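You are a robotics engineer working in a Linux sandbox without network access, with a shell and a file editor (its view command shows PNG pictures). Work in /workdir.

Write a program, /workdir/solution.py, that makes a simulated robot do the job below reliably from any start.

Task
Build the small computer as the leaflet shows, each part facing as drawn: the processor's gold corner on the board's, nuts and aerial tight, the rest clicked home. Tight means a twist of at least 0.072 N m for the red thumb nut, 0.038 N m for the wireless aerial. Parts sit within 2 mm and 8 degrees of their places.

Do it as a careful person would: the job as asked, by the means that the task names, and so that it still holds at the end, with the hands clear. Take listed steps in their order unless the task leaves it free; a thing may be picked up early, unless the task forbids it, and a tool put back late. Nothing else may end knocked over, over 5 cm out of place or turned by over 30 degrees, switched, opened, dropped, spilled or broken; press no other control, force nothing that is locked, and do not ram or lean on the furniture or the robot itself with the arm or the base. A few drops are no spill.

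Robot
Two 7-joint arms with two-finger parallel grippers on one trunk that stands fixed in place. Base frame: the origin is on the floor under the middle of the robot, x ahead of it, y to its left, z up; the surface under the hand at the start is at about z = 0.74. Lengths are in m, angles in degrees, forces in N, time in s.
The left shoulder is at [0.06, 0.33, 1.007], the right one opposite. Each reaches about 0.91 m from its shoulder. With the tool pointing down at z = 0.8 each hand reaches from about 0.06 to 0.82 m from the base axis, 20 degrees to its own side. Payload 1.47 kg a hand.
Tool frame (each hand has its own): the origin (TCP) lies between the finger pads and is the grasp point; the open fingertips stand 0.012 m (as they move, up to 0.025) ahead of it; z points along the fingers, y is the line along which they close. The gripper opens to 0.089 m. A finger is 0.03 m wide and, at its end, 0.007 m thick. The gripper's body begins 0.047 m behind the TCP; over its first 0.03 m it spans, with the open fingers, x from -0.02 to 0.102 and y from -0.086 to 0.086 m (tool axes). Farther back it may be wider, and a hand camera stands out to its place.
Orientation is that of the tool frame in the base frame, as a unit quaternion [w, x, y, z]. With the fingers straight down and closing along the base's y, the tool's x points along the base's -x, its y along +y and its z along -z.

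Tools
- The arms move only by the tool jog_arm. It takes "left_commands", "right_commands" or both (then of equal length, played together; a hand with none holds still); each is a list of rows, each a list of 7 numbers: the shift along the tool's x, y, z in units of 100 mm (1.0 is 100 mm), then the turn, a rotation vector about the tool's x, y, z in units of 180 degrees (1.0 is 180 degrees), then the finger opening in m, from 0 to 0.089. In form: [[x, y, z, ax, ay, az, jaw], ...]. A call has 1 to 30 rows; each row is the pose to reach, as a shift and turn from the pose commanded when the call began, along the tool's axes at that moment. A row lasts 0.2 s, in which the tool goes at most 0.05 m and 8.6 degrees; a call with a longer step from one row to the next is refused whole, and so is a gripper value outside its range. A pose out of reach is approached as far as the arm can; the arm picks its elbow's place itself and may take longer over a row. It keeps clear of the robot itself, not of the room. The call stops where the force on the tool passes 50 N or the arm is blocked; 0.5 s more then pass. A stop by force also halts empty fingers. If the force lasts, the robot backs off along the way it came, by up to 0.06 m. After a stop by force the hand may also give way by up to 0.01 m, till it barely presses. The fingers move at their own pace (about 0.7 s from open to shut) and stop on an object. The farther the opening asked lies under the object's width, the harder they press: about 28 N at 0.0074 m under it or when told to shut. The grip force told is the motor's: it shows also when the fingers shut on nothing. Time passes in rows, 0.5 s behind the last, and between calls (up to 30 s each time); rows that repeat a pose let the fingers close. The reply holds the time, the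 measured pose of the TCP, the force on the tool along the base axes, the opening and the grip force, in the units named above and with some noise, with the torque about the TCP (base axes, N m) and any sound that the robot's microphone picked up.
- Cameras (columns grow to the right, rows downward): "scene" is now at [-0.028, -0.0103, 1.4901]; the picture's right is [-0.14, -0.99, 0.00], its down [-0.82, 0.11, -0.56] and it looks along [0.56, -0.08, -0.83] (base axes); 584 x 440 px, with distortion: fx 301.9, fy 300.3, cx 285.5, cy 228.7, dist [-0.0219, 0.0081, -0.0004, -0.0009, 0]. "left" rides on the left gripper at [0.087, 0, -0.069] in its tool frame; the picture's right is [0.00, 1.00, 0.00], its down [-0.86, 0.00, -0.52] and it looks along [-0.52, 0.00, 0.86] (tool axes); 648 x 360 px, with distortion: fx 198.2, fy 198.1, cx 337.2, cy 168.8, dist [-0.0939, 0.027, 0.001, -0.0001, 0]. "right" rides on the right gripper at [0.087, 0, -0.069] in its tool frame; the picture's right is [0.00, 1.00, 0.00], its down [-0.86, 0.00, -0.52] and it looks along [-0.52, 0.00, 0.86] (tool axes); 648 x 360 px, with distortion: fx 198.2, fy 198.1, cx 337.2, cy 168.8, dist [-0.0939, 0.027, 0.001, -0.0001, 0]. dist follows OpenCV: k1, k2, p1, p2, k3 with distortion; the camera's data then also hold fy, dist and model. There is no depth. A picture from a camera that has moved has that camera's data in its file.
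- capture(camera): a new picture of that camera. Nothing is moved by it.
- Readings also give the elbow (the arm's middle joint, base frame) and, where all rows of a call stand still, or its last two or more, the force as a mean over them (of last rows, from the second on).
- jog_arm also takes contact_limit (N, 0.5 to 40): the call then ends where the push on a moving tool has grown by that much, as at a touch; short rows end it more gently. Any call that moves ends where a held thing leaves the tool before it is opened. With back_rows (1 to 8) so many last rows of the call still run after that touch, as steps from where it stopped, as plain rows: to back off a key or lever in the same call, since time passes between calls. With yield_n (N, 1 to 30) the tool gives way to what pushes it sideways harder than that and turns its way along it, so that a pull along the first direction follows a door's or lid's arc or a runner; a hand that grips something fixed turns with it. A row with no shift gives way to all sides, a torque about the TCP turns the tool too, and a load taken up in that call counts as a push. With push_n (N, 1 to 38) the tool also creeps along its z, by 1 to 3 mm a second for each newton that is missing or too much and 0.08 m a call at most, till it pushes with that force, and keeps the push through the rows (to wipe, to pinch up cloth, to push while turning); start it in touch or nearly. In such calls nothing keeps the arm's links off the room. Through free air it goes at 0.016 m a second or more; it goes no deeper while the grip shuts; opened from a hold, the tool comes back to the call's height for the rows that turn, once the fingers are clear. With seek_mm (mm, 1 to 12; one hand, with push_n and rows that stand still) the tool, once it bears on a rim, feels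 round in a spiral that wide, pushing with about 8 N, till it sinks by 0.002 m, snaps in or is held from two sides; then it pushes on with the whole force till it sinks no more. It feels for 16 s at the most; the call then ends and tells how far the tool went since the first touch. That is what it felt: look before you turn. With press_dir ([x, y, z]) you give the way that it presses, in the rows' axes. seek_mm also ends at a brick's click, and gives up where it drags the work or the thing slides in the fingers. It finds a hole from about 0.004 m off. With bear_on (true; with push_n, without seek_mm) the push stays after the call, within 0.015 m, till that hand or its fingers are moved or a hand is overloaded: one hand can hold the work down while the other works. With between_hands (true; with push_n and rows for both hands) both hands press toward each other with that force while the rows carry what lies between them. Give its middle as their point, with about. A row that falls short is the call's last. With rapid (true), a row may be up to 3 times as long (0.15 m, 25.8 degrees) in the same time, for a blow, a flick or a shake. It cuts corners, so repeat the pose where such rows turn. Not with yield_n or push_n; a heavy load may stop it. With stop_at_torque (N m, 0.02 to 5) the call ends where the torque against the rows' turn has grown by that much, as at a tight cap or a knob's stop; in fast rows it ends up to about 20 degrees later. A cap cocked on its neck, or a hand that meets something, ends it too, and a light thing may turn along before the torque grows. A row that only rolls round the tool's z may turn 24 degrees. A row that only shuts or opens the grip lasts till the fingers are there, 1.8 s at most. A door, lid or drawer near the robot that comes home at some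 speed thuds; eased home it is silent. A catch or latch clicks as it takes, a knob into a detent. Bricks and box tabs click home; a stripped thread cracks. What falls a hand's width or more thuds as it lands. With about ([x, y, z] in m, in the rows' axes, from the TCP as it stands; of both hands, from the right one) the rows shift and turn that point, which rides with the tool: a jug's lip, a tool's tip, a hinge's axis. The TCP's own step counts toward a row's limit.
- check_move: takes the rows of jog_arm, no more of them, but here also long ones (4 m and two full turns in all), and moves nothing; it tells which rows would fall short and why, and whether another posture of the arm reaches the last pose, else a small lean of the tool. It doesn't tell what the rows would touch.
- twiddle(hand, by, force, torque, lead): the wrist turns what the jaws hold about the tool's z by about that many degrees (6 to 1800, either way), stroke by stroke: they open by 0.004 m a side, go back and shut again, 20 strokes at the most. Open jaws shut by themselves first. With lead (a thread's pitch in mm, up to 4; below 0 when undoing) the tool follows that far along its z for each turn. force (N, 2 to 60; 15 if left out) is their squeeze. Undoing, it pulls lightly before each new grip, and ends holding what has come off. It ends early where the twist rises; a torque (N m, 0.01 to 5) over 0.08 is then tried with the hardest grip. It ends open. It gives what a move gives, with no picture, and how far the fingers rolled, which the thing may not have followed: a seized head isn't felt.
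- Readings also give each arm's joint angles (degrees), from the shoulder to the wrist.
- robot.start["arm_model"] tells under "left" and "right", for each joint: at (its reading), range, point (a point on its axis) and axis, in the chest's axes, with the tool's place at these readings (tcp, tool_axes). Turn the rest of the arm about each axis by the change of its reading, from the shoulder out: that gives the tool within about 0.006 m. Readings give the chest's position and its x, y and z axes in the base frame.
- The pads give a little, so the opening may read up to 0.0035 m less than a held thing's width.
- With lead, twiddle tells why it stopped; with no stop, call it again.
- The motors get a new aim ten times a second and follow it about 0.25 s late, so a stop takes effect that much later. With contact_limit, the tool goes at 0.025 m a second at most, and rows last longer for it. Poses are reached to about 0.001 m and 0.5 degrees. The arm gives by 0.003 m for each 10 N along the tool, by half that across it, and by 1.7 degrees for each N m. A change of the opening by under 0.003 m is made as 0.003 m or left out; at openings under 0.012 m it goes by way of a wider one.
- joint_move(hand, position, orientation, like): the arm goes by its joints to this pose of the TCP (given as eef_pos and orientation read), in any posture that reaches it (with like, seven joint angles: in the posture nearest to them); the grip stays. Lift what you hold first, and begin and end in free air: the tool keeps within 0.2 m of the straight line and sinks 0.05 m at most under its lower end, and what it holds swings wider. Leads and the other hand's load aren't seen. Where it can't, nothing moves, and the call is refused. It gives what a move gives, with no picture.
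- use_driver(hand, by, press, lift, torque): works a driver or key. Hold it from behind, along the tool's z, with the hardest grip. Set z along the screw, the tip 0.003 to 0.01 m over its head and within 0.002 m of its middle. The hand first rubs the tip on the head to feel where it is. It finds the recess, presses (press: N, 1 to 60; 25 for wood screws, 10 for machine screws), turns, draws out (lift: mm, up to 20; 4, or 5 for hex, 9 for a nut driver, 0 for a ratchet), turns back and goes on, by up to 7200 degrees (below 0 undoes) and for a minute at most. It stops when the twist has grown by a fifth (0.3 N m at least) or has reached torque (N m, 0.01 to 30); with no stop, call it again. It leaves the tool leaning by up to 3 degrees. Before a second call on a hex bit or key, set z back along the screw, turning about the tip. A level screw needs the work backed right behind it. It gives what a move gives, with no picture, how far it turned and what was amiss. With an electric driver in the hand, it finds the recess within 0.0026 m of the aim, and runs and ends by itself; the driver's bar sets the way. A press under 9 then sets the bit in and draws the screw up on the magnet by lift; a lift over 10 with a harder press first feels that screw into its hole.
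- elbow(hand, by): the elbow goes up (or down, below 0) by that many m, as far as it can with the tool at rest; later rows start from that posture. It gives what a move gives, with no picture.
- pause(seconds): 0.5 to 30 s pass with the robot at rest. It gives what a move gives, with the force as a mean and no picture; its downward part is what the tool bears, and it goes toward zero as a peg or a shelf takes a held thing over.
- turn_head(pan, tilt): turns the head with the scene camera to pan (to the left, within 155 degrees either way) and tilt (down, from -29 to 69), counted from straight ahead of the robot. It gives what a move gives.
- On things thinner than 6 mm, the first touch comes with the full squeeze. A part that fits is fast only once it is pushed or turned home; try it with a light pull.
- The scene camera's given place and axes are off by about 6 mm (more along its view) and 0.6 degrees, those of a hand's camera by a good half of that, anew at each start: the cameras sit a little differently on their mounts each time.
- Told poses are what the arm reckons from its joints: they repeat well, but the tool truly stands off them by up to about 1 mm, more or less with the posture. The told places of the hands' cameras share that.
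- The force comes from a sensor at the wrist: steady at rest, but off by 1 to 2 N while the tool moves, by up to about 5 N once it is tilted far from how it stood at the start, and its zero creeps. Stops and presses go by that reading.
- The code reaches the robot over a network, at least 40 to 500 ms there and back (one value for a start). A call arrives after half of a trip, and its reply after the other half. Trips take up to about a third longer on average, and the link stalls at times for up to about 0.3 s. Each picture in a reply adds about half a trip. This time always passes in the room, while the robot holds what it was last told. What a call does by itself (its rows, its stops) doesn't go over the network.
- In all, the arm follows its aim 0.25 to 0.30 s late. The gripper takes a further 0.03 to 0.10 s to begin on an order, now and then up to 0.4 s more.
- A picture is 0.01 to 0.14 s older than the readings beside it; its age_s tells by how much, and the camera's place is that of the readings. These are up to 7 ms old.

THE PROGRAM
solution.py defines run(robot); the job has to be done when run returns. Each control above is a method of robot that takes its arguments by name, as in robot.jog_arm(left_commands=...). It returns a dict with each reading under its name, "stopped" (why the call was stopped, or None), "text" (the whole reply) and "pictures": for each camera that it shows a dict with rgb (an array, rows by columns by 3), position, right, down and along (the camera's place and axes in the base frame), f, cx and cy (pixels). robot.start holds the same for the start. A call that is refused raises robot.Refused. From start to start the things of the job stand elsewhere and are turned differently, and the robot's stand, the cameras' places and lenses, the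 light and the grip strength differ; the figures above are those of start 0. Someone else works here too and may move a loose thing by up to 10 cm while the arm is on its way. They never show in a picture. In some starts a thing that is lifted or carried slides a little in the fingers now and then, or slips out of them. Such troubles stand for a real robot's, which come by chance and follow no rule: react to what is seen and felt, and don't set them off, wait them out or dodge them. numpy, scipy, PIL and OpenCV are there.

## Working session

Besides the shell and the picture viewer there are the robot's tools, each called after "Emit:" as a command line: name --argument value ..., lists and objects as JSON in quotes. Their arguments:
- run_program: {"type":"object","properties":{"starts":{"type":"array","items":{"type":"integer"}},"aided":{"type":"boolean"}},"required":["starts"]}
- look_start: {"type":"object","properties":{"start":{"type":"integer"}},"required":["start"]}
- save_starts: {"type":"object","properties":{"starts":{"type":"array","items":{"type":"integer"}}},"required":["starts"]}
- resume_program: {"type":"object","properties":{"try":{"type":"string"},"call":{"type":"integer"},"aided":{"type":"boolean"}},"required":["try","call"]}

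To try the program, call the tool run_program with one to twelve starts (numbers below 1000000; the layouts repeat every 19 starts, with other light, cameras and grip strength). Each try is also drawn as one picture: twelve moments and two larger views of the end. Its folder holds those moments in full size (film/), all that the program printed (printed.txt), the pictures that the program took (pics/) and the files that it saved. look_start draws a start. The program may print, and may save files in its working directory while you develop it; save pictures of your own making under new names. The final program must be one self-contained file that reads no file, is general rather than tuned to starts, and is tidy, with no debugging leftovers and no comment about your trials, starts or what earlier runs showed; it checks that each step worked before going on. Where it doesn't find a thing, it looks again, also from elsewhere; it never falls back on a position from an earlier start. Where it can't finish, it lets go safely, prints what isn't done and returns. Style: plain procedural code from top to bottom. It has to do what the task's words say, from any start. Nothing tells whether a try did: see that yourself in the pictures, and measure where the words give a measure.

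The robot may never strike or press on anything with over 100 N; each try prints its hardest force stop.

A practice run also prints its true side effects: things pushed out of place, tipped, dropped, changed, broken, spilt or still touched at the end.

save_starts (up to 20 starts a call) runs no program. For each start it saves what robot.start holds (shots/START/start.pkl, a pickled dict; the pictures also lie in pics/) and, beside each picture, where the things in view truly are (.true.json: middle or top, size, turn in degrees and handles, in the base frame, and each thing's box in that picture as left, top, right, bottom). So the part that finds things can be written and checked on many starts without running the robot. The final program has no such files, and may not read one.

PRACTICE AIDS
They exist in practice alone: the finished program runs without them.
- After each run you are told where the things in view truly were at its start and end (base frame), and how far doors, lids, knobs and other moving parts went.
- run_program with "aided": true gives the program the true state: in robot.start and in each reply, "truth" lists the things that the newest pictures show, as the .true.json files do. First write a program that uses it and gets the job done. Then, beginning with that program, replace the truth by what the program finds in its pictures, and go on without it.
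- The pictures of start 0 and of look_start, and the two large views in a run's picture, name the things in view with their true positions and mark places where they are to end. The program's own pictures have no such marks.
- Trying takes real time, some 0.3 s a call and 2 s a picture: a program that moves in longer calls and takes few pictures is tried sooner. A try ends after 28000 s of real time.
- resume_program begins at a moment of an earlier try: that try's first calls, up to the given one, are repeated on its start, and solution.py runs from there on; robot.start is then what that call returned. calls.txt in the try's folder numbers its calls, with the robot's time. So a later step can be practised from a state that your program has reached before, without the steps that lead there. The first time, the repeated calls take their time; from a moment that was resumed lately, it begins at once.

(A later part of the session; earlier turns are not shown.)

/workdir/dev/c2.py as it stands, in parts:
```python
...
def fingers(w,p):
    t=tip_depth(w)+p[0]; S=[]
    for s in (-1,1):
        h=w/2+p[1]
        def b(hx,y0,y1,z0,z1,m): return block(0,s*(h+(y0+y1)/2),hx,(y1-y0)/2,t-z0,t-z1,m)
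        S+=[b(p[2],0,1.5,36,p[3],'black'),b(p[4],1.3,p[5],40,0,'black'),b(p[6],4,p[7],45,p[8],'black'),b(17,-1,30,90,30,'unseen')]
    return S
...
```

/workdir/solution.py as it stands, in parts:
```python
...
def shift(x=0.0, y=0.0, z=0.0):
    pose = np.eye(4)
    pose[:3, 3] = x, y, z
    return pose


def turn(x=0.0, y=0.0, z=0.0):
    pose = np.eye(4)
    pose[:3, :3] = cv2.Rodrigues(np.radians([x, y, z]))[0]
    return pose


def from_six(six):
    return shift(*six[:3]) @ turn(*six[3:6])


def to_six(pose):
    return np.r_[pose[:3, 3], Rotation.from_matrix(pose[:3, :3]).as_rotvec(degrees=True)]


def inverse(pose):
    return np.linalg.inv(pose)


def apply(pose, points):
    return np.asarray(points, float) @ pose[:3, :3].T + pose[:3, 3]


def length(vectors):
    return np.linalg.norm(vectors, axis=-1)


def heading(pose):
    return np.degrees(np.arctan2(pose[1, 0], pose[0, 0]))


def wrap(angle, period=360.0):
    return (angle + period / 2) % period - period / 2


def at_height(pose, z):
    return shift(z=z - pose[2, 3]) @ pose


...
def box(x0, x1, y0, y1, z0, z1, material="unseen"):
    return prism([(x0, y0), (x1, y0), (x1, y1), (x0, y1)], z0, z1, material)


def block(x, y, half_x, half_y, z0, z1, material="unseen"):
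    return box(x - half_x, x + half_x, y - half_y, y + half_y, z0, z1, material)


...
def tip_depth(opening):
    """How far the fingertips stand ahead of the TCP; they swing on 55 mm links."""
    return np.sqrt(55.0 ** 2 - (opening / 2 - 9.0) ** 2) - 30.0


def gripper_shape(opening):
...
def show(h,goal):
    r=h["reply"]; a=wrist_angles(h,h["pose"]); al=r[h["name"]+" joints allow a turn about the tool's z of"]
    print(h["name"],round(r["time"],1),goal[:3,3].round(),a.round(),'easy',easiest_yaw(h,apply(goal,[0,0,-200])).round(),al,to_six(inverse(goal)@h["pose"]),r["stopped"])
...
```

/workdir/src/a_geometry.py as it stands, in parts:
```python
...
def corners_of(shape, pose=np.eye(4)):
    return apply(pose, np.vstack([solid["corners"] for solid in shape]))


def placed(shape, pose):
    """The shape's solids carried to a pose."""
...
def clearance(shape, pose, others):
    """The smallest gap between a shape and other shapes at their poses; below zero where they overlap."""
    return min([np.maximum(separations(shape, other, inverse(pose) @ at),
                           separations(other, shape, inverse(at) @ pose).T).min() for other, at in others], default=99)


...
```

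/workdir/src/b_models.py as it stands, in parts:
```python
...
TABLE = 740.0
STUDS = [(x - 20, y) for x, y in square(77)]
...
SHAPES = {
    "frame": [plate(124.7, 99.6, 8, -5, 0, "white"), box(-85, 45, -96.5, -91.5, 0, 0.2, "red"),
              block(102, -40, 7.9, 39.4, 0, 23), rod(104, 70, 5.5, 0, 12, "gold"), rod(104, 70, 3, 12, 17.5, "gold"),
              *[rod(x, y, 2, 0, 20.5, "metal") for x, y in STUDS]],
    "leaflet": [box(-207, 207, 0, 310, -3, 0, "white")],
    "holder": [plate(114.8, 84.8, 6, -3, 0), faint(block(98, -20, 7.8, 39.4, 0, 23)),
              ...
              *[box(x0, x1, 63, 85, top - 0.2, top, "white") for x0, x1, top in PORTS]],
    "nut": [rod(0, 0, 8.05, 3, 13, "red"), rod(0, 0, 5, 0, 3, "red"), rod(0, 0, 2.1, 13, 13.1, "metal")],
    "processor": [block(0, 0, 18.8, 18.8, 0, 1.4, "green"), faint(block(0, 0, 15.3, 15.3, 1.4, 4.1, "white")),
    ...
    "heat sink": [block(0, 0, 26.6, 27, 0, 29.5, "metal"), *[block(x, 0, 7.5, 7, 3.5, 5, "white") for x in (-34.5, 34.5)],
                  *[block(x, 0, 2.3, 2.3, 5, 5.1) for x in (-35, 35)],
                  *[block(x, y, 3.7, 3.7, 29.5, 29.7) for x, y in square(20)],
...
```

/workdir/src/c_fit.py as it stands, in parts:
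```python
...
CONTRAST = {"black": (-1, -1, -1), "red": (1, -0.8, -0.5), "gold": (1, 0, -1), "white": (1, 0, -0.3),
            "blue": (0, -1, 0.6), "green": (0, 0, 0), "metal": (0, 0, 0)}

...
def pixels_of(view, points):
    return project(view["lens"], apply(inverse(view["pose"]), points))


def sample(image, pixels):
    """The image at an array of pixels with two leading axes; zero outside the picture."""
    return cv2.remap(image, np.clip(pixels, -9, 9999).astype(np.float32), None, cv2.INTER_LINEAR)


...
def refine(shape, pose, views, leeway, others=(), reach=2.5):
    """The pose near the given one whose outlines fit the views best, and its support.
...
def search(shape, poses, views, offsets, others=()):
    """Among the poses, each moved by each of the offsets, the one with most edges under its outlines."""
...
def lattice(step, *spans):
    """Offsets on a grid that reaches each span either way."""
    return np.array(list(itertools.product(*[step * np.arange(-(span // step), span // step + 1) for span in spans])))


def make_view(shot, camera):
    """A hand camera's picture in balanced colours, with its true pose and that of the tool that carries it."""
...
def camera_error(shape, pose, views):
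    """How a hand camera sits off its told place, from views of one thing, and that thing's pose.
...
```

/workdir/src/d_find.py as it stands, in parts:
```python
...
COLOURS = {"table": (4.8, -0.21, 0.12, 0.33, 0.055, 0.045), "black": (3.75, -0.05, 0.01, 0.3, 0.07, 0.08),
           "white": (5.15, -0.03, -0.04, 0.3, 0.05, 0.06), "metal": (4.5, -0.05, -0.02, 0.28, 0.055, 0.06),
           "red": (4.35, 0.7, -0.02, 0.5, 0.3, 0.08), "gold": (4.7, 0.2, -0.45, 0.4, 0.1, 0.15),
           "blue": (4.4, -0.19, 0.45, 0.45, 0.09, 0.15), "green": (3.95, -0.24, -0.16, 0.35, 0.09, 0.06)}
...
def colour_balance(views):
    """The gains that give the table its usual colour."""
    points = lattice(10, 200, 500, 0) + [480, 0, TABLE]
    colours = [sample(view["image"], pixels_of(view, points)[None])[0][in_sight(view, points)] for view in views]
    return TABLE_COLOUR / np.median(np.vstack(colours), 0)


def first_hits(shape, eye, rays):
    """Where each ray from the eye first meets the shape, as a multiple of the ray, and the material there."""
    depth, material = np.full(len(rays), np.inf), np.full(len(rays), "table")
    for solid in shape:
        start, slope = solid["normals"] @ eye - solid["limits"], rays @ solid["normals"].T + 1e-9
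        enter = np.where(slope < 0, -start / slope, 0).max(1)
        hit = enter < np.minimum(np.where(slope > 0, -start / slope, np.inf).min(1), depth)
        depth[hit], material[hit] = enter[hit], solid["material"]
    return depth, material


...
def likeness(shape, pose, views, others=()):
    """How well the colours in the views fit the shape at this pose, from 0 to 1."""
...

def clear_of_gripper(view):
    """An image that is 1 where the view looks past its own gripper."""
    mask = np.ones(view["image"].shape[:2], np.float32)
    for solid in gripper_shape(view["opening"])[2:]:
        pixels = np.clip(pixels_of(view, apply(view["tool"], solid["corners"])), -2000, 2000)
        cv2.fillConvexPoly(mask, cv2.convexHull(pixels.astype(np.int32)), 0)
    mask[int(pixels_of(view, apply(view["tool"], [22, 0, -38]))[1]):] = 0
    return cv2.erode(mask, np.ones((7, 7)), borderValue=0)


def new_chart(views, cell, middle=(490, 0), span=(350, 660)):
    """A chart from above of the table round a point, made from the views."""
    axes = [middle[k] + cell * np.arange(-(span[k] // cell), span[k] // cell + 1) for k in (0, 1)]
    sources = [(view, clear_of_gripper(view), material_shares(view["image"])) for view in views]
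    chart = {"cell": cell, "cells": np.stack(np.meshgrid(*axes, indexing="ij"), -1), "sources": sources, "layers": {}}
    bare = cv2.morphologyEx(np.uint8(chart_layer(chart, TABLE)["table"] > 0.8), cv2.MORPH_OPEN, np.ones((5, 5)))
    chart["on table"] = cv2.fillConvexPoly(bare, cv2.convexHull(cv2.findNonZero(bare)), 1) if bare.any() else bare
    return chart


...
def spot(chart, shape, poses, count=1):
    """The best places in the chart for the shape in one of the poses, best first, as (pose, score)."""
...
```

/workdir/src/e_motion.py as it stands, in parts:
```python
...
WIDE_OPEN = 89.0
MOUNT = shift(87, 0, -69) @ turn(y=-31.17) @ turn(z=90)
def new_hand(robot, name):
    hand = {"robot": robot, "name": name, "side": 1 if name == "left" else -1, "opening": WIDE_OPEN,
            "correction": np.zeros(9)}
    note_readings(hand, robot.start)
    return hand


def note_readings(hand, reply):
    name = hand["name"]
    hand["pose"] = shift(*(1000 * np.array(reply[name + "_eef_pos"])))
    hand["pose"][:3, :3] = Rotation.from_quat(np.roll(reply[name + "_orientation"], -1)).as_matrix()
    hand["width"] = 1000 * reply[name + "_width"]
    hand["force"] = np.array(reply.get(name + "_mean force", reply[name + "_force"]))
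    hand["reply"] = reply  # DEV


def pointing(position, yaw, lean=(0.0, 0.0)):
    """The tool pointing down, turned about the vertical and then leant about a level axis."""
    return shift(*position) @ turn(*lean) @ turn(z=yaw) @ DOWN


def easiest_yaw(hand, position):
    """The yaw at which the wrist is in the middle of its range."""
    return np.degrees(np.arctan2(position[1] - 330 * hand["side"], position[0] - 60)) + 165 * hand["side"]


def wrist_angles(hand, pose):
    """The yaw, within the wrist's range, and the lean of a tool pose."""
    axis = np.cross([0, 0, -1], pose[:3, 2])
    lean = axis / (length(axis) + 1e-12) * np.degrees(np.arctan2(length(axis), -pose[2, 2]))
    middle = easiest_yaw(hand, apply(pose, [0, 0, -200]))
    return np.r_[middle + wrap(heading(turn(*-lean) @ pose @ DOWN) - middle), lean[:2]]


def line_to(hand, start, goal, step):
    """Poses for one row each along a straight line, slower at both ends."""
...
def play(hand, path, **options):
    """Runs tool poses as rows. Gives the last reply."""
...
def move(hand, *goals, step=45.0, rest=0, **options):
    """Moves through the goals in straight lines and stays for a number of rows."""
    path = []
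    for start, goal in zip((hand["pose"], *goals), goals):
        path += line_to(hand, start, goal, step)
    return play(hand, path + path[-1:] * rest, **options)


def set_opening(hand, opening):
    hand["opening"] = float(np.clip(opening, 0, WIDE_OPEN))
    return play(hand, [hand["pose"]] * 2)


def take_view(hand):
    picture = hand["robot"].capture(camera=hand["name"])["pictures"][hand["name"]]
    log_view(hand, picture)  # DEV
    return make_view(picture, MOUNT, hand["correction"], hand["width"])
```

View /workdir/pics/a.png

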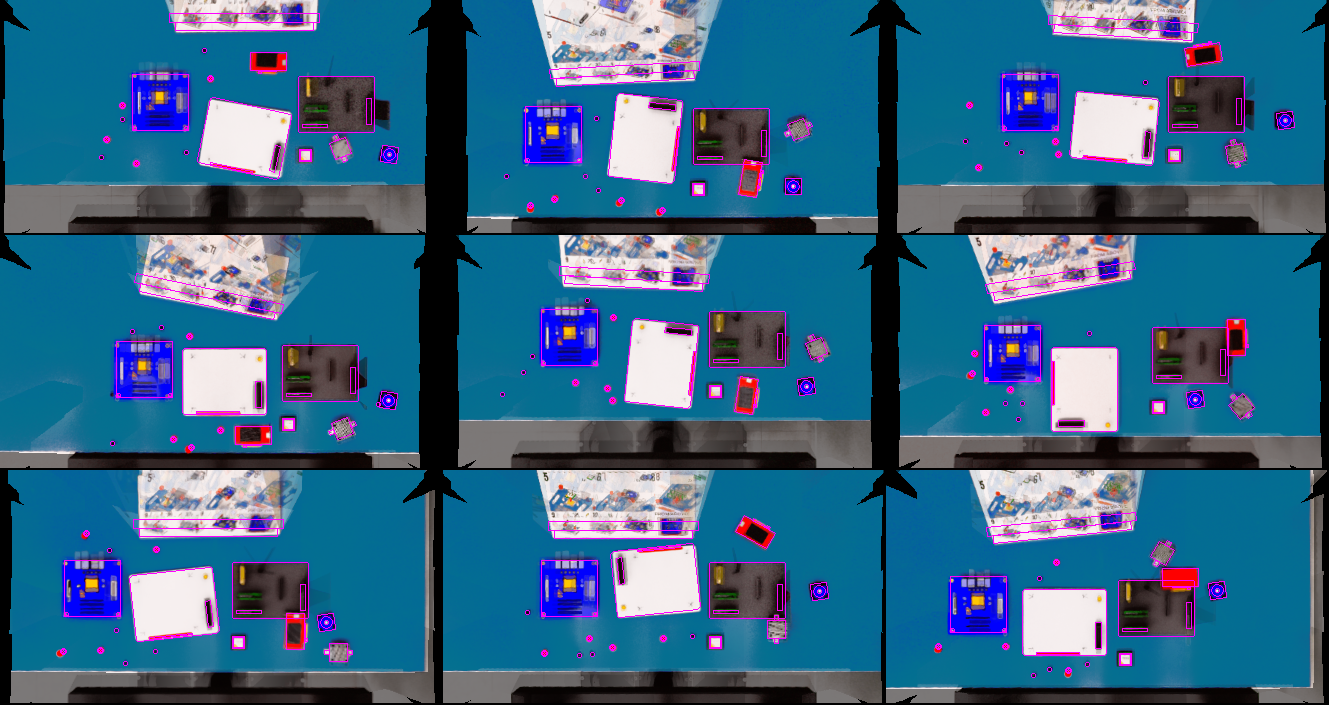

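```bash
cd /workdir
python3 - <<'E'
def sub(f,a,b,n=1):
    s=open(f).read(); assert a in s,(f,a); open(f,'w').write(s.replace(a,b) if n==0 else s.replace(a,b,n))
sub('src/b_models.py','13, 13.1, "metal")','13, 13.1, "hole")')
sub('src/b_models.py','2.3, 2.3, 5, 5.1)','2.3, 2.3, 5, 5.1, "hole")')
sub('src/b_models.py','[box(-207, 207, 0, 310, -3, 0, "white")]','placed([box(-207, 207, 0, 310, -3, 0, "white")], turn(x=61))')
sub('src/c_fit.py','"metal": (0, 0, 0)}','"metal": (0, 0, 0), "hole": (0, 0, 0)}')
sub('src/d_find.py','''    for solid in shape:
        start, slope''','''    for solid in [solid for solid in shape if solid["material"] in COLOURS]:
        start, slope''')
s=open('src/d_find.py').read()
i=s.index('def clear_of_gripper'); j=s.index('def new_chart')
s=s[:i]+'''def uncovered(view, covers):
    """An image that is 1 where the view looks past its own gripper and the covering things."""
    mask = np.ones(view["image"].shape[:2], np.float32)
    for shape, pose in [(gripper_shape(view["opening"])[2:], view["tool"]), *covers]:
        for solid in shape:
            pixels = pixels_of(view, apply(pose, solid["corners"]))
            if abs(pixels).max() < 1500:
                cv2.fillConvexPoly(mask, cv2.convexHull(np.int32(pixels.round())), 0)
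    mask[int(pixels_of(view, apply(view["tool"], [22, 0, -38]))[1]):] = 0
    return cv2.erode(mask, np.ones((3, 3)), borderValue=0)


'''+s[j:]
s=s.replace('def new_chart(views, cell, middle','def new_chart(views, cell, covers=(), middle').replace('clear_of_gripper(view)','uncovered(view, covers)')
open('src/d_find.py','w').write(s)

s=open('src/e_motion.py').read()
s=s.replace('"correction": np.zeros(9)}','"camera": {"mount": MOUNT, "error": np.eye(4), "gains": np.ones(3)}, "holds": None}').replace('+ 165 * hand','+ 177 * hand')
i=s.index('def take_view')
s='\n'+s[:i]+'''def wrist_strain(hand, pose):
    """How far the wrist is from the middle of its range at a pose."""
    return abs(wrist_angles(hand, pose)[0] - easiest_yaw(hand, apply(pose, [0, 0, -200])))


def take_view(hand):
    picture = hand["robot"].capture(camera=hand["name"])["pictures"][hand["name"]]
    log_view(hand, picture)  # DEV
    told = shift(*(1000 * np.array(picture["position"])))
    told[:3, :3] = Rotation.from_matrix(np.c_[picture["right"], picture["down"], picture["along"]]).as_matrix()
    return make_view({"picture": picture, "told": told, "reading": hand["pose"], "opening": hand["width"]},
                     hand["camera"])
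'''
s=s.replace('''        note_readings(hand, reply)
        origin''','''        note_readings(hand, reply)
        log_move(hand, part[-1], options, reply)  # DEV
        origin''')
open('src/e_motion.py','w').write(s)
E
cat >> src/b_models.py <<'E'

LYING_FACE_UP = turn(y=-90)
LYING_FACE_DOWN = turn(y=90)

# How each thing rests on the table, and the step and range of the turns in which to look for it.
RESTS = {"frame": ([shift(z=12)], 6, 360), "board": ([shift(z=26.6)], 6, 360), "holder": ([shift(z=3)], 6, 360),
         "leaflet": ([shift(z=3) @ turn(z=-135)], 3, 90), "spacer": ([shift()], 360, 360), "nut": ([shift()], 360, 360),
         "processor": ([shift(z=14)], 15, 360), "heat sink": ([shift()], 10, 180), "fan": ([shift()], 10, 90),
         "graphics card": ([shift(35, 0, 4) @ LYING_FACE_UP, shift(-35, 0, 13) @ LYING_FACE_DOWN], 10, 360)}

IN_HOLDER = {"memory 1": shift(-65, -64, 3), "memory 2": shift(-65, -18, 3), "power module": shift(-85, 48, 1),
             "aerial": shift(-30, 60, 3), "drive": shift(98, -20, 1)}

# Where a thing looks otherwise from afar than its shape tells: the leaflet's foot and the filled holder.
LOOKS = {"leaflet": [box(-207, 207, 0, 24, 0, 3, "white"), box(-225, 225, 24, 50, 20, 30, "white")],
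         "holder": SHAPES["holder"] + [block(-65, -64, 34, 5, 0, 23, "green"), block(-65, -18, 34, 5, 0, 23, "green"),
                                       block(-87, 48, 4, 23, 0, 25, "gold")]}

# Grips from above, as x, y and height of the fingertips in the part, the yaw and the part's width there.
GRIPS = {"spacer": [(0, 0, 2.5, yaw, 13) for yaw in range(0, 180, 15)],
         "nut": [(0, 0, 3, yaw, 16) for yaw in range(0, 180, 15)],
         "board": [(0, -52, 0.8, 0, 31.2), (0, -52, 0.8, 90, 73.4)],
         "processor": [(0, 0, -1.5, 0, 37.6), (0, 0, -1.5, 90, 37.6)],
         "heat sink": [(0, 0, 10, 0, 54), (0, 0, 15, 90, 53.5)],
         "fan": [(0, 0, 2.5, 0, 50), (0, 0, 2.5, 90, 50)],
         "memory": [(0, 0, 11, 0, 3.8)],
         "graphics card": [(5.6, 0, 38, 90, 12.8)],
         "power module": [(0.9, 0, 17, 90, 9.1)],
         "aerial": [(0, 0, 48, yaw, 9) for yaw in range(0, 180, 15)],
         "drive": [(0, 0, 66, 90, 7)]}
ROUND = ("spacer", "nut", "aerial")

# The leaflet's steps: each part, its seat in the frame, and how far over the seat it begins to enter.
BOARD_SEAT = shift(-20, 0, 15.6)
STEPS = [*[("spacer", shift(x, y), 22) for x, y in STUDS],
         ("board", BOARD_SEAT, 8),
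         *[("nut", shift(x, y, 15.6), 6.5) for x, y in STUDS],
         ("processor", BOARD_SEAT @ shift(0, 14, 4), 4),
         ("heat sink", BOARD_SEAT @ shift(0, 14, 8.3), 9),
         ("fan", BOARD_SEAT @ shift(0, 14, 38), 5),
         ("memory", BOARD_SEAT @ shift(0, -40, 2), 6),
         ("memory", BOARD_SEAT @ shift(0, -64, 2), 6),
         ("graphics card", BOARD_SEAT @ shift(-64, 0, 2), 9),
         ("power module", BOARD_SEAT @ shift(64, 0, 2), 11),
         ("aerial", shift(104, 70, 12), 8),
         ("drive", shift(102, -40, 1), 23)]
E
cat > src/f_world.py <<'E'


# ---------------------------------------------------------------- keeping track of the things on the table

CAMERA_BOX = box(20, 104, -17, 17, -130, -56)
LOOSE = ["processor", "graphics card", "fan", "heat sink", *[f"{kind} {n}" for kind in ("nut", "spacer") for n in "1234"]]


def kind_of(name):
    return name.rstrip(" 1234")


def shape_of(name):
    return SHAPES[kind_of(name)]


def things_but(job, *names):
    """The shapes and poses of all known things but the named ones."""
    return [(shape_of(name), pose) for name, pose in job["poses"].items() if name not in names]


def things_near(job, name):
    """The things that may hide a part of the named one."""
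    shape, pose = shape_of(name), job["poses"][name]
    return [thing for thing in things_but(job, name) if clearance(shape[:1], pose, [thing]) < 100]


def hand_shape(job, hand):
    """The gripper with its camera and what it holds, in the tool's frame."""
    if hand["holds"]:
        return gripper_shape(hand["width"]) + [CAMERA_BOX] + placed(shape_of(hand["holds"]), hand["load"])
    return gripper_shape(hand["opening"]) + gripper_shape(hand["width"]) + [CAMERA_BOX]


def travel(job, hand, goal):
    """Goes up, across and down to the goal, as low as the things on the way allow."""
    shape, others = hand_shape(job, hand), things_but(job, hand["holds"])
    way = [hand["pose"], *line_to(hand, hand["pose"], goal, 25)]
    height = TABLE + 50 + max(pose[2, 3] - corners_of(shape, pose)[:, 2].min() for pose in way)
    room = min(18, clearance(shape, way[0], others) - 2, clearance(shape, way[-1], others) - 2)
    for pose in way:
        while height < TABLE + 400 and clearance(shape, at_height(pose, height), others) < max(room, 8):
            height += 15
    start, end = (at_height(pose, max(height, pose[2, 3])) for pose in (way[0], goal))
    move(hand, start, end, goal, rest=1)
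    if hand["holds"]:
        job["poses"][hand["holds"]] = hand["pose"] @ hand["load"]


def park(job, hand):
    goal = pointing([300, 500 * hand["side"], TABLE + 320], 150 * hand["side"])
    if length((hand["pose"] - goal)[:3, 3]) > 20:
        travel(job, hand, goal)


def other_hand(job, hand):
    return job["hands"][hand is job["hands"][0]]


def view_from_above(job, hand, point, height, yaw):
    """A view that looks nearly straight down at a point of the table."""
    park(job, other_hand(job, hand))
    hand["opening"] = WIDE_OPEN
    travel(job, hand, pointing([*point[:2], TABLE + height], yaw) @ turn(y=20))
    return take_view(hand)


def survey(job, hand, offset):
    """Views of the hand's half of the table."""
    return [view_from_above(job, hand, (x + offset, hand["side"] * (y + 2 * offset)), 310, 90 * hand["side"])
            for x, y in [(330, 360), (560, 360), (560, 100), (330, 100)]]


def resting_poses(kind):
    rests, step, span = RESTS[kind]
    return [shift(z=TABLE) @ turn(z=yaw) @ rest for rest in rests for yaw in range(0, span, step)]


def fit_loose(job, name, views, span):
    """Fits a thing that lies within a span of its noted pose to the views. Tells whether it is there."""
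    kind, pose, others = kind_of(name), job["poses"][name], things_near(job, name)
    middle = shift(*corners_of(SHAPES[kind], pose).mean(0))
    shape = placed(SHAPES[kind], inverse(middle) @ pose)
    turns = [0] if kind in ROUND or span < 3 else range(-6, 7, 3)
    rise, lean = (3, 4) if kind in ("graphics card", "heat sink", "fan") else (0.4, 0.5)
    found = search(shape, [middle @ turn(z=yaw) for yaw in turns], views, lattice(1, span, span, 0), others)
    found, edges = refine(shape, found, views, [3, 3, rise, lean, lean, 0.01 if kind in ROUND else 4], others, 1.5)
    colours = likeness(shape, found, views, others)
    log("fit", name, to_six(inverse(middle) @ found), "edges %.2f colours %.2f" % (edges, colours))  # DEV
    if edges + colours > 0.9:
        job["poses"][name] = found @ inverse(middle) @ pose
    return edges + colours > 0.9


def nearest_views(views, pose, count):
    return sorted(views, key=lambda view: length((view["pose"] - pose)[:2, 3]))[:count]


def find_fixtures(job, views):
    """Notes the leaflet, the board on its stand and the holder with its parts."""
    chart = new_chart(views, 6)
    for name in ("leaflet", "board", "holder"):
        pose, score = spot(chart, LOOKS.get(name, SHAPES[name]), resting_poses(name))[0]
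        if name not in job["poses"] and score > 0.5:
            job["poses"][name] = pose
            if name != "leaflet":
                fit_loose(job, name, nearest_views(views, pose, 4), 7)
            riders = {"leaflet": {}, "board": {"stand": np.eye(4)}, "holder": IN_HOLDER}[name]
            job["poses"].update({rider: job["poses"][name] @ place for rider, place in riders.items()})


def find_loose(job, views):
    """Notes those of the loose parts that aren't known and that the views show."""
    for kind, names in itertools.groupby([name for name in LOOSE if name not in job["poses"]], kind_of):
        chart = new_chart(views, 3, things_but(job, "holder"))
        candidates = spot(chart, SHAPES[kind], resting_poses(kind), 8)
        log("spot", kind, [(pose[:2, 3].round().tolist(), round(float(score), 2)) for pose, score in candidates])  # DEV
        for name in names:
            while name not in job["poses"] and candidates and candidates[0][1] > 0.45:
                job["poses"][name] = pose = candidates.pop(0)[0]
                if not fit_loose(job, name, nearest_views(views, pose, 3), 5):
                    del job["poses"][name]


def calibrate(job, hand):
    """Learns how the hand's camera truly sits, from views all round the frame."""
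    park(job, other_hand(job, hand))
    middle, views = job["poses"]["frame"][:3, 3], []
    for yaw, lean, height in [(-120, 0, 120), (-60, 25, 150), (0, 0, 100), (60, 25, 150), (120, 0, 75)]:
        yaw = easiest_yaw(hand, middle) + yaw * hand["side"]
        travel(job, hand, pointing(middle + [0, 0, height], yaw) @ turn(y=lean))
        views.append(take_view(hand))
    mount = MOUNT @ from_six(np.median([to_six(inverse(view["reading"] @ MOUNT) @ view["told"]) for view in views], 0))
    error, pose, edges = camera_error(SHAPES["frame"], job["poses"]["frame"], views)
    log("calibrated", hand["name"], to_six(error), to_six(pose), edges, mount[:3, 3])  # DEV
    if edges > 0.7:
        hand["camera"].update(error=error, mount=mount)
        job["poses"]["frame"] = pose
    return edges > 0.7


def take_stock(job):
    """Looks over the table, calibrates both hand cameras and notes where everything is."""
    surveys = [survey(job, hand, 0) for hand in job["hands"]]

    def best_views():
        return [make_view(view, hand["camera"]) for hand, views in zip(job["hands"], surveys) for view in views]
    for hand, views in zip(job["hands"], surveys):
        hand["camera"]["gains"] = hand["camera"]["gains"] * colour_balance(views)
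    job["poses"]["frame"] = spot(new_chart(best_views(), 6), SHAPES["frame"], resting_poses("frame"))[0][0]
    if not all(calibrate(job, hand) for hand in job["hands"][::-1]):
        return False
    find_fixtures(job, best_views())
    find_loose(job, best_views())
    return True


def fit_assembly(job, name, views):
    """Fits the frame or the board on it to the views and moves the noted assembly along. Tells whether it is there."""
    pose = job["poses"][name]
    level = shift(*pose[:2, 3], TABLE + 12 + job["seats"][name][2, 3]) @ turn(z=heading(pose))
    found, edges = refine(shape_of(name), level, views, [3, 3, 0.6, 0.2, 0.2, 2], things_near(job, name))
    log("assembly", name, to_six(inverse(level) @ found), "edges %.2f" % edges)  # DEV
    if edges > 0.45:
        for part in job["seats"]:
            job["poses"][part] = found @ inverse(pose) @ job["poses"][part]
    return edges > 0.45
E
cat > src/g_job.py <<'E'


# ---------------------------------------------------------------- picking up

FINGER_ROOM = 5.0


def grips_from_above(kind):
    """The grips with which a part is fitted, as the tool's pose in the part's frame and the width."""
    return [(pointing([x, y, tips + tip_depth(width)], yaw + flip), width)
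            for x, y, tips, yaw, width in GRIPS[kind] for flip in (0, 180)]


def reach_cost(hand, pose):
    """How awkward a tool pose is for the arm."""
    away = length(pose[:2, 3] - [60, 330 * hand["side"]])
    strain = wrist_strain(hand, pose)
    return strain / 100 + max(strain - 145, 0) + max(away - 560, 0) / 25 + max(away - 720, 190 - away, 0) / 5


def crowding(pose, width, others):
    """How close the open gripper comes to other things at a pose."""
    gap = clearance(gripper_shape(min(width + 2 * FINGER_ROOM, WIDE_OPEN)) + [CAMERA_BOX], pose, others)
    return max(12 - gap, 0) / 3 + 5 * max(2 - gap, 0)


def seat_turns(name):
    return range(0, 360, 30) if kind_of(name) in ROUND else (0, 180) if name == "heat sink" else (0,)


def plan_grip(job, name, seat):
    """The hand and grip that suit both taking a part and fitting it."""
    others, plans = things_but(job, name), []
    for grip, width in grips_from_above(kind_of(name)):
        take = job["poses"][name] @ grip
        puts = [job["poses"]["frame"] @ seat @ turn(z=yaw) @ grip for yaw in seat_turns(name)]
        tight = crowding(take, width, others) + (0 if kind_of(name) in ROUND else crowding(puts[0], width - 4, others))
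        for hand in job["hands"]:
            detour = length(to_six(inverse(hand["pose"]) @ take)) / 400
            cost = tight + detour + reach_cost(hand, take) + min(reach_cost(hand, put) for put in puts)
            plans.append((cost, hand, grip, width))
    cost, hand, grip, width = min(plans, key=lambda plan: plan[0])
    log("plan", name, hand["name"], "cost %.1f" % cost, width, wrist_angles(hand, job["poses"][name] @ grip))  # DEV
    return hand, grip, width


def turn_fan_as_drawn(job, view):
    """Notes which of its four sides the fan turns where, by its seven blades."""
    angles = np.radians(np.arange(0, 360, 3))
    ring = np.vstack([np.c_[radius * np.cos(angles), radius * np.sin(angles), 0 * angles + 11] for radius in (14, 17)])
    colour = sample(view["image"], pixels_of(view, apply(job["poses"]["fan"], ring))[None])[0]
    phase = np.degrees(np.angle((colour[:, 2] - colour[:, 0]) @ np.exp(7j * np.tile(angles, 2)))) / 7
    yaw = min((0, 90, 180, 270), key=lambda yaw: abs(wrap(phase - yaw - 1.3, 360 / 7)))
    log("fan phase", phase, yaw, wrap(phase - yaw - 1.3, 360 / 7))  # DEV
    job["poses"]["fan"] = job["poses"]["fan"] @ turn(z=yaw)


def hover_over(job, name, grip, width):
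    """The tool pose short of a grip from which the camera sees the part before the fingers."""
    depth = tip_depth(width) - corners_of(shape_of(name), inverse(grip))[:, 2].min()
    return job["poses"][name] @ grip @ shift(z=-depth - 22)


def close_on(job, hand, name, grip, width):
    """Moves from the hover onto the part and shuts the fingers. Tells whether they hold it."""
    goal = job["poses"][name] @ grip
    move(hand, hover_over(job, name, grip, width) @ shift(z=14), step=10)
    if move(hand, goal @ shift(z=-3), step=5, contact_limit=6)["stopped"]:
        return False
    move(hand, goal, contact_limit=6, rest=1)
    miss = to_six(inverse(hand["pose"]) @ goal)
    set_opening(hand, width - 12)
    log("closed", name, hand["width"], width, miss, hand["force"])  # DEV
    if not max(width - 4.5, 0.5) < hand["width"] < width + 3:
        return False
    hand.update(holds=name, load=from_six(miss * [1, 0, 1, 0, 1, 0]) @ inverse(grip), held_width=hand["width"])
    return True


def let_go(job, hand, rise):
    """Opens the fingers and draws back."""
    if hand["holds"]:
        job["poses"][hand["holds"]] = hand["pose"] @ hand["load"]
    hand["holds"] = None
    set_opening(hand, max(hand["width"] + 8, hand["opening"]))
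    move(hand, hand["pose"] @ shift(z=-rise), step=15, rest=1)


def pick_up(job, name, seat):
    """Looks at a part closely and takes it. Gives the hand that holds it, if any."""
    looked = False
    for _ in range(5):
        hand, grip, width = plan_grip(job, name, seat)
        hover = hover_over(job, name, grip, width)
        if looked and length(to_six(inverse(hand["pose"]) @ hover)) < 8:
            if close_on(job, hand, name, grip, width):
                move(hand, shift(z=30) @ hand["pose"], step=10)
                return hand
            let_go(job, hand, 50)
            return None
        park(job, other_hand(job, hand))
        hand["opening"] = min(width + 2 * FINGER_ROOM, WIDE_OPEN)
        travel(job, hand, hover)
        view = take_view(hand)
        looked = fit_loose(job, name, [view], 2 if name in IN_HOLDER else 6)
        if not looked:
            return None
        if name == "fan":
            turn_fan_as_drawn(job, view)
    return None


def check_load(job, hand, view):
    """Measures how the held part sits in the fingers. Tells whether it is still there."""
    name = hand["holds"]
    pads = shift(z=tip_depth(hand["width"]) - 8)
    shape = placed(shape_of(name), inverse(pads) @ hand["load"])
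    leeway = [2, 1, 2, 2, 3, 1] if name == "board" else [1.5, 0.3, 1, 0.3, 2, 0.3]
    found, edges = refine(shape, view["tool"] @ pads, [view], leeway)
    slip = inverse(view["tool"] @ pads) @ found
    log("load", name, to_six(slip), "edges %.2f colours %.2f" % (edges, likeness(shape, found, [view])), hand["width"])  # DEV
    if name == "board":
        hand["load"] = pads @ slip @ inverse(pads) @ hand["load"]
    job["poses"][name] = view["tool"] @ hand["load"]
    return hand["width"] > hand["held_width"] - 1.5


# ---------------------------------------------------------------- fitting


def bring_over(job, hand, seat, entry):
    """Carries the held part to just over its seat. Gives the tool's pose with the part seated."""
    name = hand["holds"]
    others = things_but(job, name)
    base = "board" if "board" in job["seats"] and name not in ("aerial", "drive") and kind_of(name) != "nut" else "frame"

    def tool_at(place):
        return job["poses"][base] @ inverse(job["seats"][base]) @ place @ inverse(hand["load"])

    def cost(place):
        tool = tool_at(place)
        outward = tool[:2, 0] @ (tool - job["poses"]["frame"])[:2, 3] / 100
        return reach_cost(hand, tool) + crowding(shift(z=4) @ tool, hand["width"], others) / 5 - outward
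    place = min((seat @ turn(z=yaw) for yaw in seat_turns(name)), key=cost)
    travel(job, hand, shift(z=entry + 14) @ tool_at(place))
    view = take_view(hand)
    if not check_load(job, hand, view) or not fit_assembly(job, base, [view]):
        return None
    for height in (8, 4.5, 2):
        move(hand, shift(z=entry + height) @ tool_at(place), step=4)
    return tool_at(place)


def height_over(hand, tool):
    return hand["pose"][2, 3] - tool[2, 3]


def feed_in(hand, tool, entry):
    """Lowers the held part till it bears on something, and feels for the way in if that is the rim."""
    move(hand, shift(z=-1) @ tool, step=1.5, contact_limit=4)
    log("fed", to_six(inverse(tool) @ hand["pose"]), hand["force"])  # DEV


def fit_part(job, name, seat, entry):
    LOG["tag"] = name.replace(" ", "_")  # DEV
    kind = kind_of(name)
    hand = pick_up(job, name, seat)
    if hand is None:
        return False
    tool = bring_over(job, hand, seat, entry)
    if tool is None:
        return False
    mark(job, "over " + name, locals())  # DEV
    feed_in(hand, tool, entry)
    if kind in ("nut", "aerial"):
        reply = hand["robot"].twiddle(hand=hand["name"], by=1800, force=25, torque=0.11, lead=0.7)
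        note_readings(hand, reply)
        log("twiddle", reply["text"], {k: v for k, v in reply.items() if not k.startswith(("left", "right", "text", "truth"))})  # DEV
    elif kind not in ("spacer", "processor"):
        play(hand, [hand["pose"]] * 8, push_n=10 if kind == "board" else 36)
    log("home", to_six(inverse(tool) @ hand["pose"]), hand["force"])  # DEV
    let_go(job, hand, 45)
    job["poses"][name] = job["poses"]["frame"] @ seat
    job["seats"][name] = seat
    take_view(hand)
    return True


def run(robot):
    job = {"hands": [new_hand(robot, "left"), new_hand(robot, "right")], "poses": {}, "seats": {"frame": np.eye(4)}}
    job = resumed(job, robot)  # DEV
    if not job["poses"]:
        take_stock(job)
    for kind, seat, entry in STEPS[len(job["seats"]) - 1:]:
        mark(job, "step " + kind)  # DEV
        if kind == "graphics card": job["seats"][kind] = seat; continue  # DEV
        name = [name for name in job["poses"] if kind_of(name) == kind and name not in job["seats"]][0]
        if not fit_part(job, name, seat, entry):
            print("Not done:", name)
            return
        if name == "nut 1": return  # DEV
E
cat > dev/devlog.py <<'E'

import pickle, time, os
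np.set_printoptions(suppress=True, linewidth=200, precision=2)
LOG = {"n": 0, "tag": "", "t": 0, "calls": 0}
def log(*a):
    with open("log.txt", "a") as f: print("%6.1f c%d" % (LOG["t"], LOG["calls"]), *a, file=f)
def log_view(hand, picture):
    d = dict(picture, cam=hand["name"], camera=dict(hand["camera"]), pose=hand["pose"], read={k: v for k, v in hand["reply"].items() if k not in ("pictures", "truth", "arm_model")},
             poses=dict(LOG["job"]["poses"]), seats=dict(LOG["job"]["seats"]), holds=hand["holds"], load=hand.get("load"), truth=LOG.get("truth"))
    pickle.dump(d, open("snap_%03d_%s.pkl" % (LOG["n"], LOG["tag"]), "wb")); log("view", LOG["n"], hand["name"]); LOG["n"] += 1
def log_move(hand, goal, options, reply):
    extra = {k: v for k, v in reply.items() if not k.startswith(("left", "right", "text", "truth", "time", "chest", "head", "pictures")) and v is not None}
    log("  mv", hand["name"][0], goal[:3, 3].round(1), "err", to_six(inverse(goal) @ hand["pose"]), "F", hand["force"], "w %.1f" % hand["width"], options or "", extra or "")
class Counted:
    def __init__(s, r): s.r = r; s.start = r.start; s.Refused = r.Refused
    def __getattr__(s, n):
        def f(**k):
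            LOG["calls"] += 1
            r = getattr(s.r, n)(**k); LOG["t"] = r.get("time", LOG["t"]); LOG["truth"] = r.get("truth")
            with open("texts.txt", "a") as o: print("c%d" % LOG["calls"], n, r["text"], file=o)
            return r
        return f
def strip(job): return dict(job, hands=[{k: v for k, v in h.items() if k not in ("robot", "reply")} for h in job["hands"]])
def mark(job, what, extra={}):
    log("MARK", what); pickle.dump((strip(job), {k: v for k, v in extra.items() if k not in ("job", "hand")}), open("mark_%d.pkl" % LOG["calls"], "wb"))
def resumed(job, robot):
    if RESUME:
        import base64, zlib
        job, LOG["extra"] = pickle.loads(zlib.decompress(base64.b64decode(RESUME[1]))); LOG["calls"] = RESUME[0]
        for h in job["hands"]: note_readings(h, robot.start)
    for h in job["hands"]: h["robot"] = Counted(robot)
    LOG["job"] = job
    return job
E
cat > dev/mk.py <<'E'
import sys,glob,re,base64,zlib
# mk.py            dev build;  mk.py RUN CALL [extra.py]  dev build that resumes;  mk.py final
a=sys.argv[1:]; parts=[open(f).read() for f in sorted(glob.glob('/workdir/src/*.py'))]
if a==['final']:
    s=''.join(l for l in ''.join(parts).splitlines(True) if '# DEV' not in l)
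else:
    extra=[open(x).read() for x in a if x.endswith('.py')]; a=[x for x in a if not x.endswith('.py')]
    r=(int(a[1]),base64.b64encode(zlib.compress(open(f'/workdir/runs/{a[0]}/mark_{a[1]}.pkl','rb').read())).decode()) if a else None
    s=parts[0]+f'\nRESUME={r!r}\n'+open('/workdir/dev/devlog.py').read()+''.join(parts[1:]+extra)
compile(s,'s','exec'); open('/workdir/solution.py','w').write(s); print(len(s.splitlines()),'lines')
E
python3 dev/mk.py; python3 solution.py
```

```text
1076 lines
```

Emit:
run_program --starts '[3]' --aided true

```text
start 3: the program ran to its end; ended at 161 s after 77 calls; force stops 0; side effects: none; picture: runs/010_start3/film.png
truly, at the start (base frame, m): open computer frame middle [0.397, -0.014, 0.757], turned -90.0 degrees; blue mainboard middle [0.432, 0.23, 0.781], turned -90.0 degrees; new processor middle [0.272, -0.205, 0.756], turned -90.0 degrees; black spacer middle [0.561, 0.177, 0.747], turned -7.0 degrees; black spacer middle [0.55, 0.265, 0.747], turned -28.0 degrees; black spacer middle [0.212, 0.322, 0.747], turned -24.0 degrees; black spacer middle [0.359, 0.326, 0.747], turned 170.0 degrees; red thumb nut middle [0.228, 0.139, 0.746], turned 35.0 degrees; red thumb nut middle [0.536, 0.09, 0.746], turned 162.0 degrees; red thumb nut middle [0.255, -0.001, 0.746], turned 160.0 degrees; red thumb nut middle [0.197, 0.095, 0.746], turned -98.0 degrees; short memory module middle [0.363, -0.235, 0.761], turned -90.0 degrees; short memory module middle [0.409, -0.235, 0.761], turned -90.0 degrees; finned heat sink middle [0.26, -0.366, 0.757], turned -69.0 degrees; small cooling fan middle [0.344, -0.505, 0.747], turned 76.0 degrees; yellow power module middle [0.475, -0.215, 0.764],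 turned -90.0 degrees
truly, at the end (base frame, m): open computer frame middle [0.397, -0.014, 0.757], turned -90.0 degrees; blue mainboard middle [0.432, 0.23, 0.781], turned -90.0 degrees; new processor middle [0.272, -0.205, 0.756], turned -90.0 degrees; black spacer middle [0.32, -0.072, 0.759], turned -97.0 degrees; black spacer middle [0.318, 0.039, 0.758], turned -6.0 degrees; black spacer middle [0.265, 0.238, 0.747], turned -24.0 degrees; black spacer middle [0.359, 0.326, 0.747], turned 170.0 degrees; red thumb nut middle [0.228, 0.139, 0.746], turned 35.0 degrees; red thumb nut middle [0.536, 0.09, 0.746], turned 162.0 degrees; red thumb nut middle [0.255, -0.001, 0.746], turned 160.0 degrees; red thumb nut middle [0.197, 0.095, 0.746], turned -98.0 degrees; short memory module middle [0.363, -0.235, 0.761], turned -90.0 degrees; short memory module middle [0.409, -0.235, 0.761], turned -90.0 degrees; small cooling fan middle [0.344, -0.505, 0.747], turned 76.0 degrees; yellow power module middle [0.475, -0.215, 0.764], turned -90.0 degrees; red graphics card middle [0.238, -0.098, 0.747], turned 91.0 degrees
Not done: spacer 3
```

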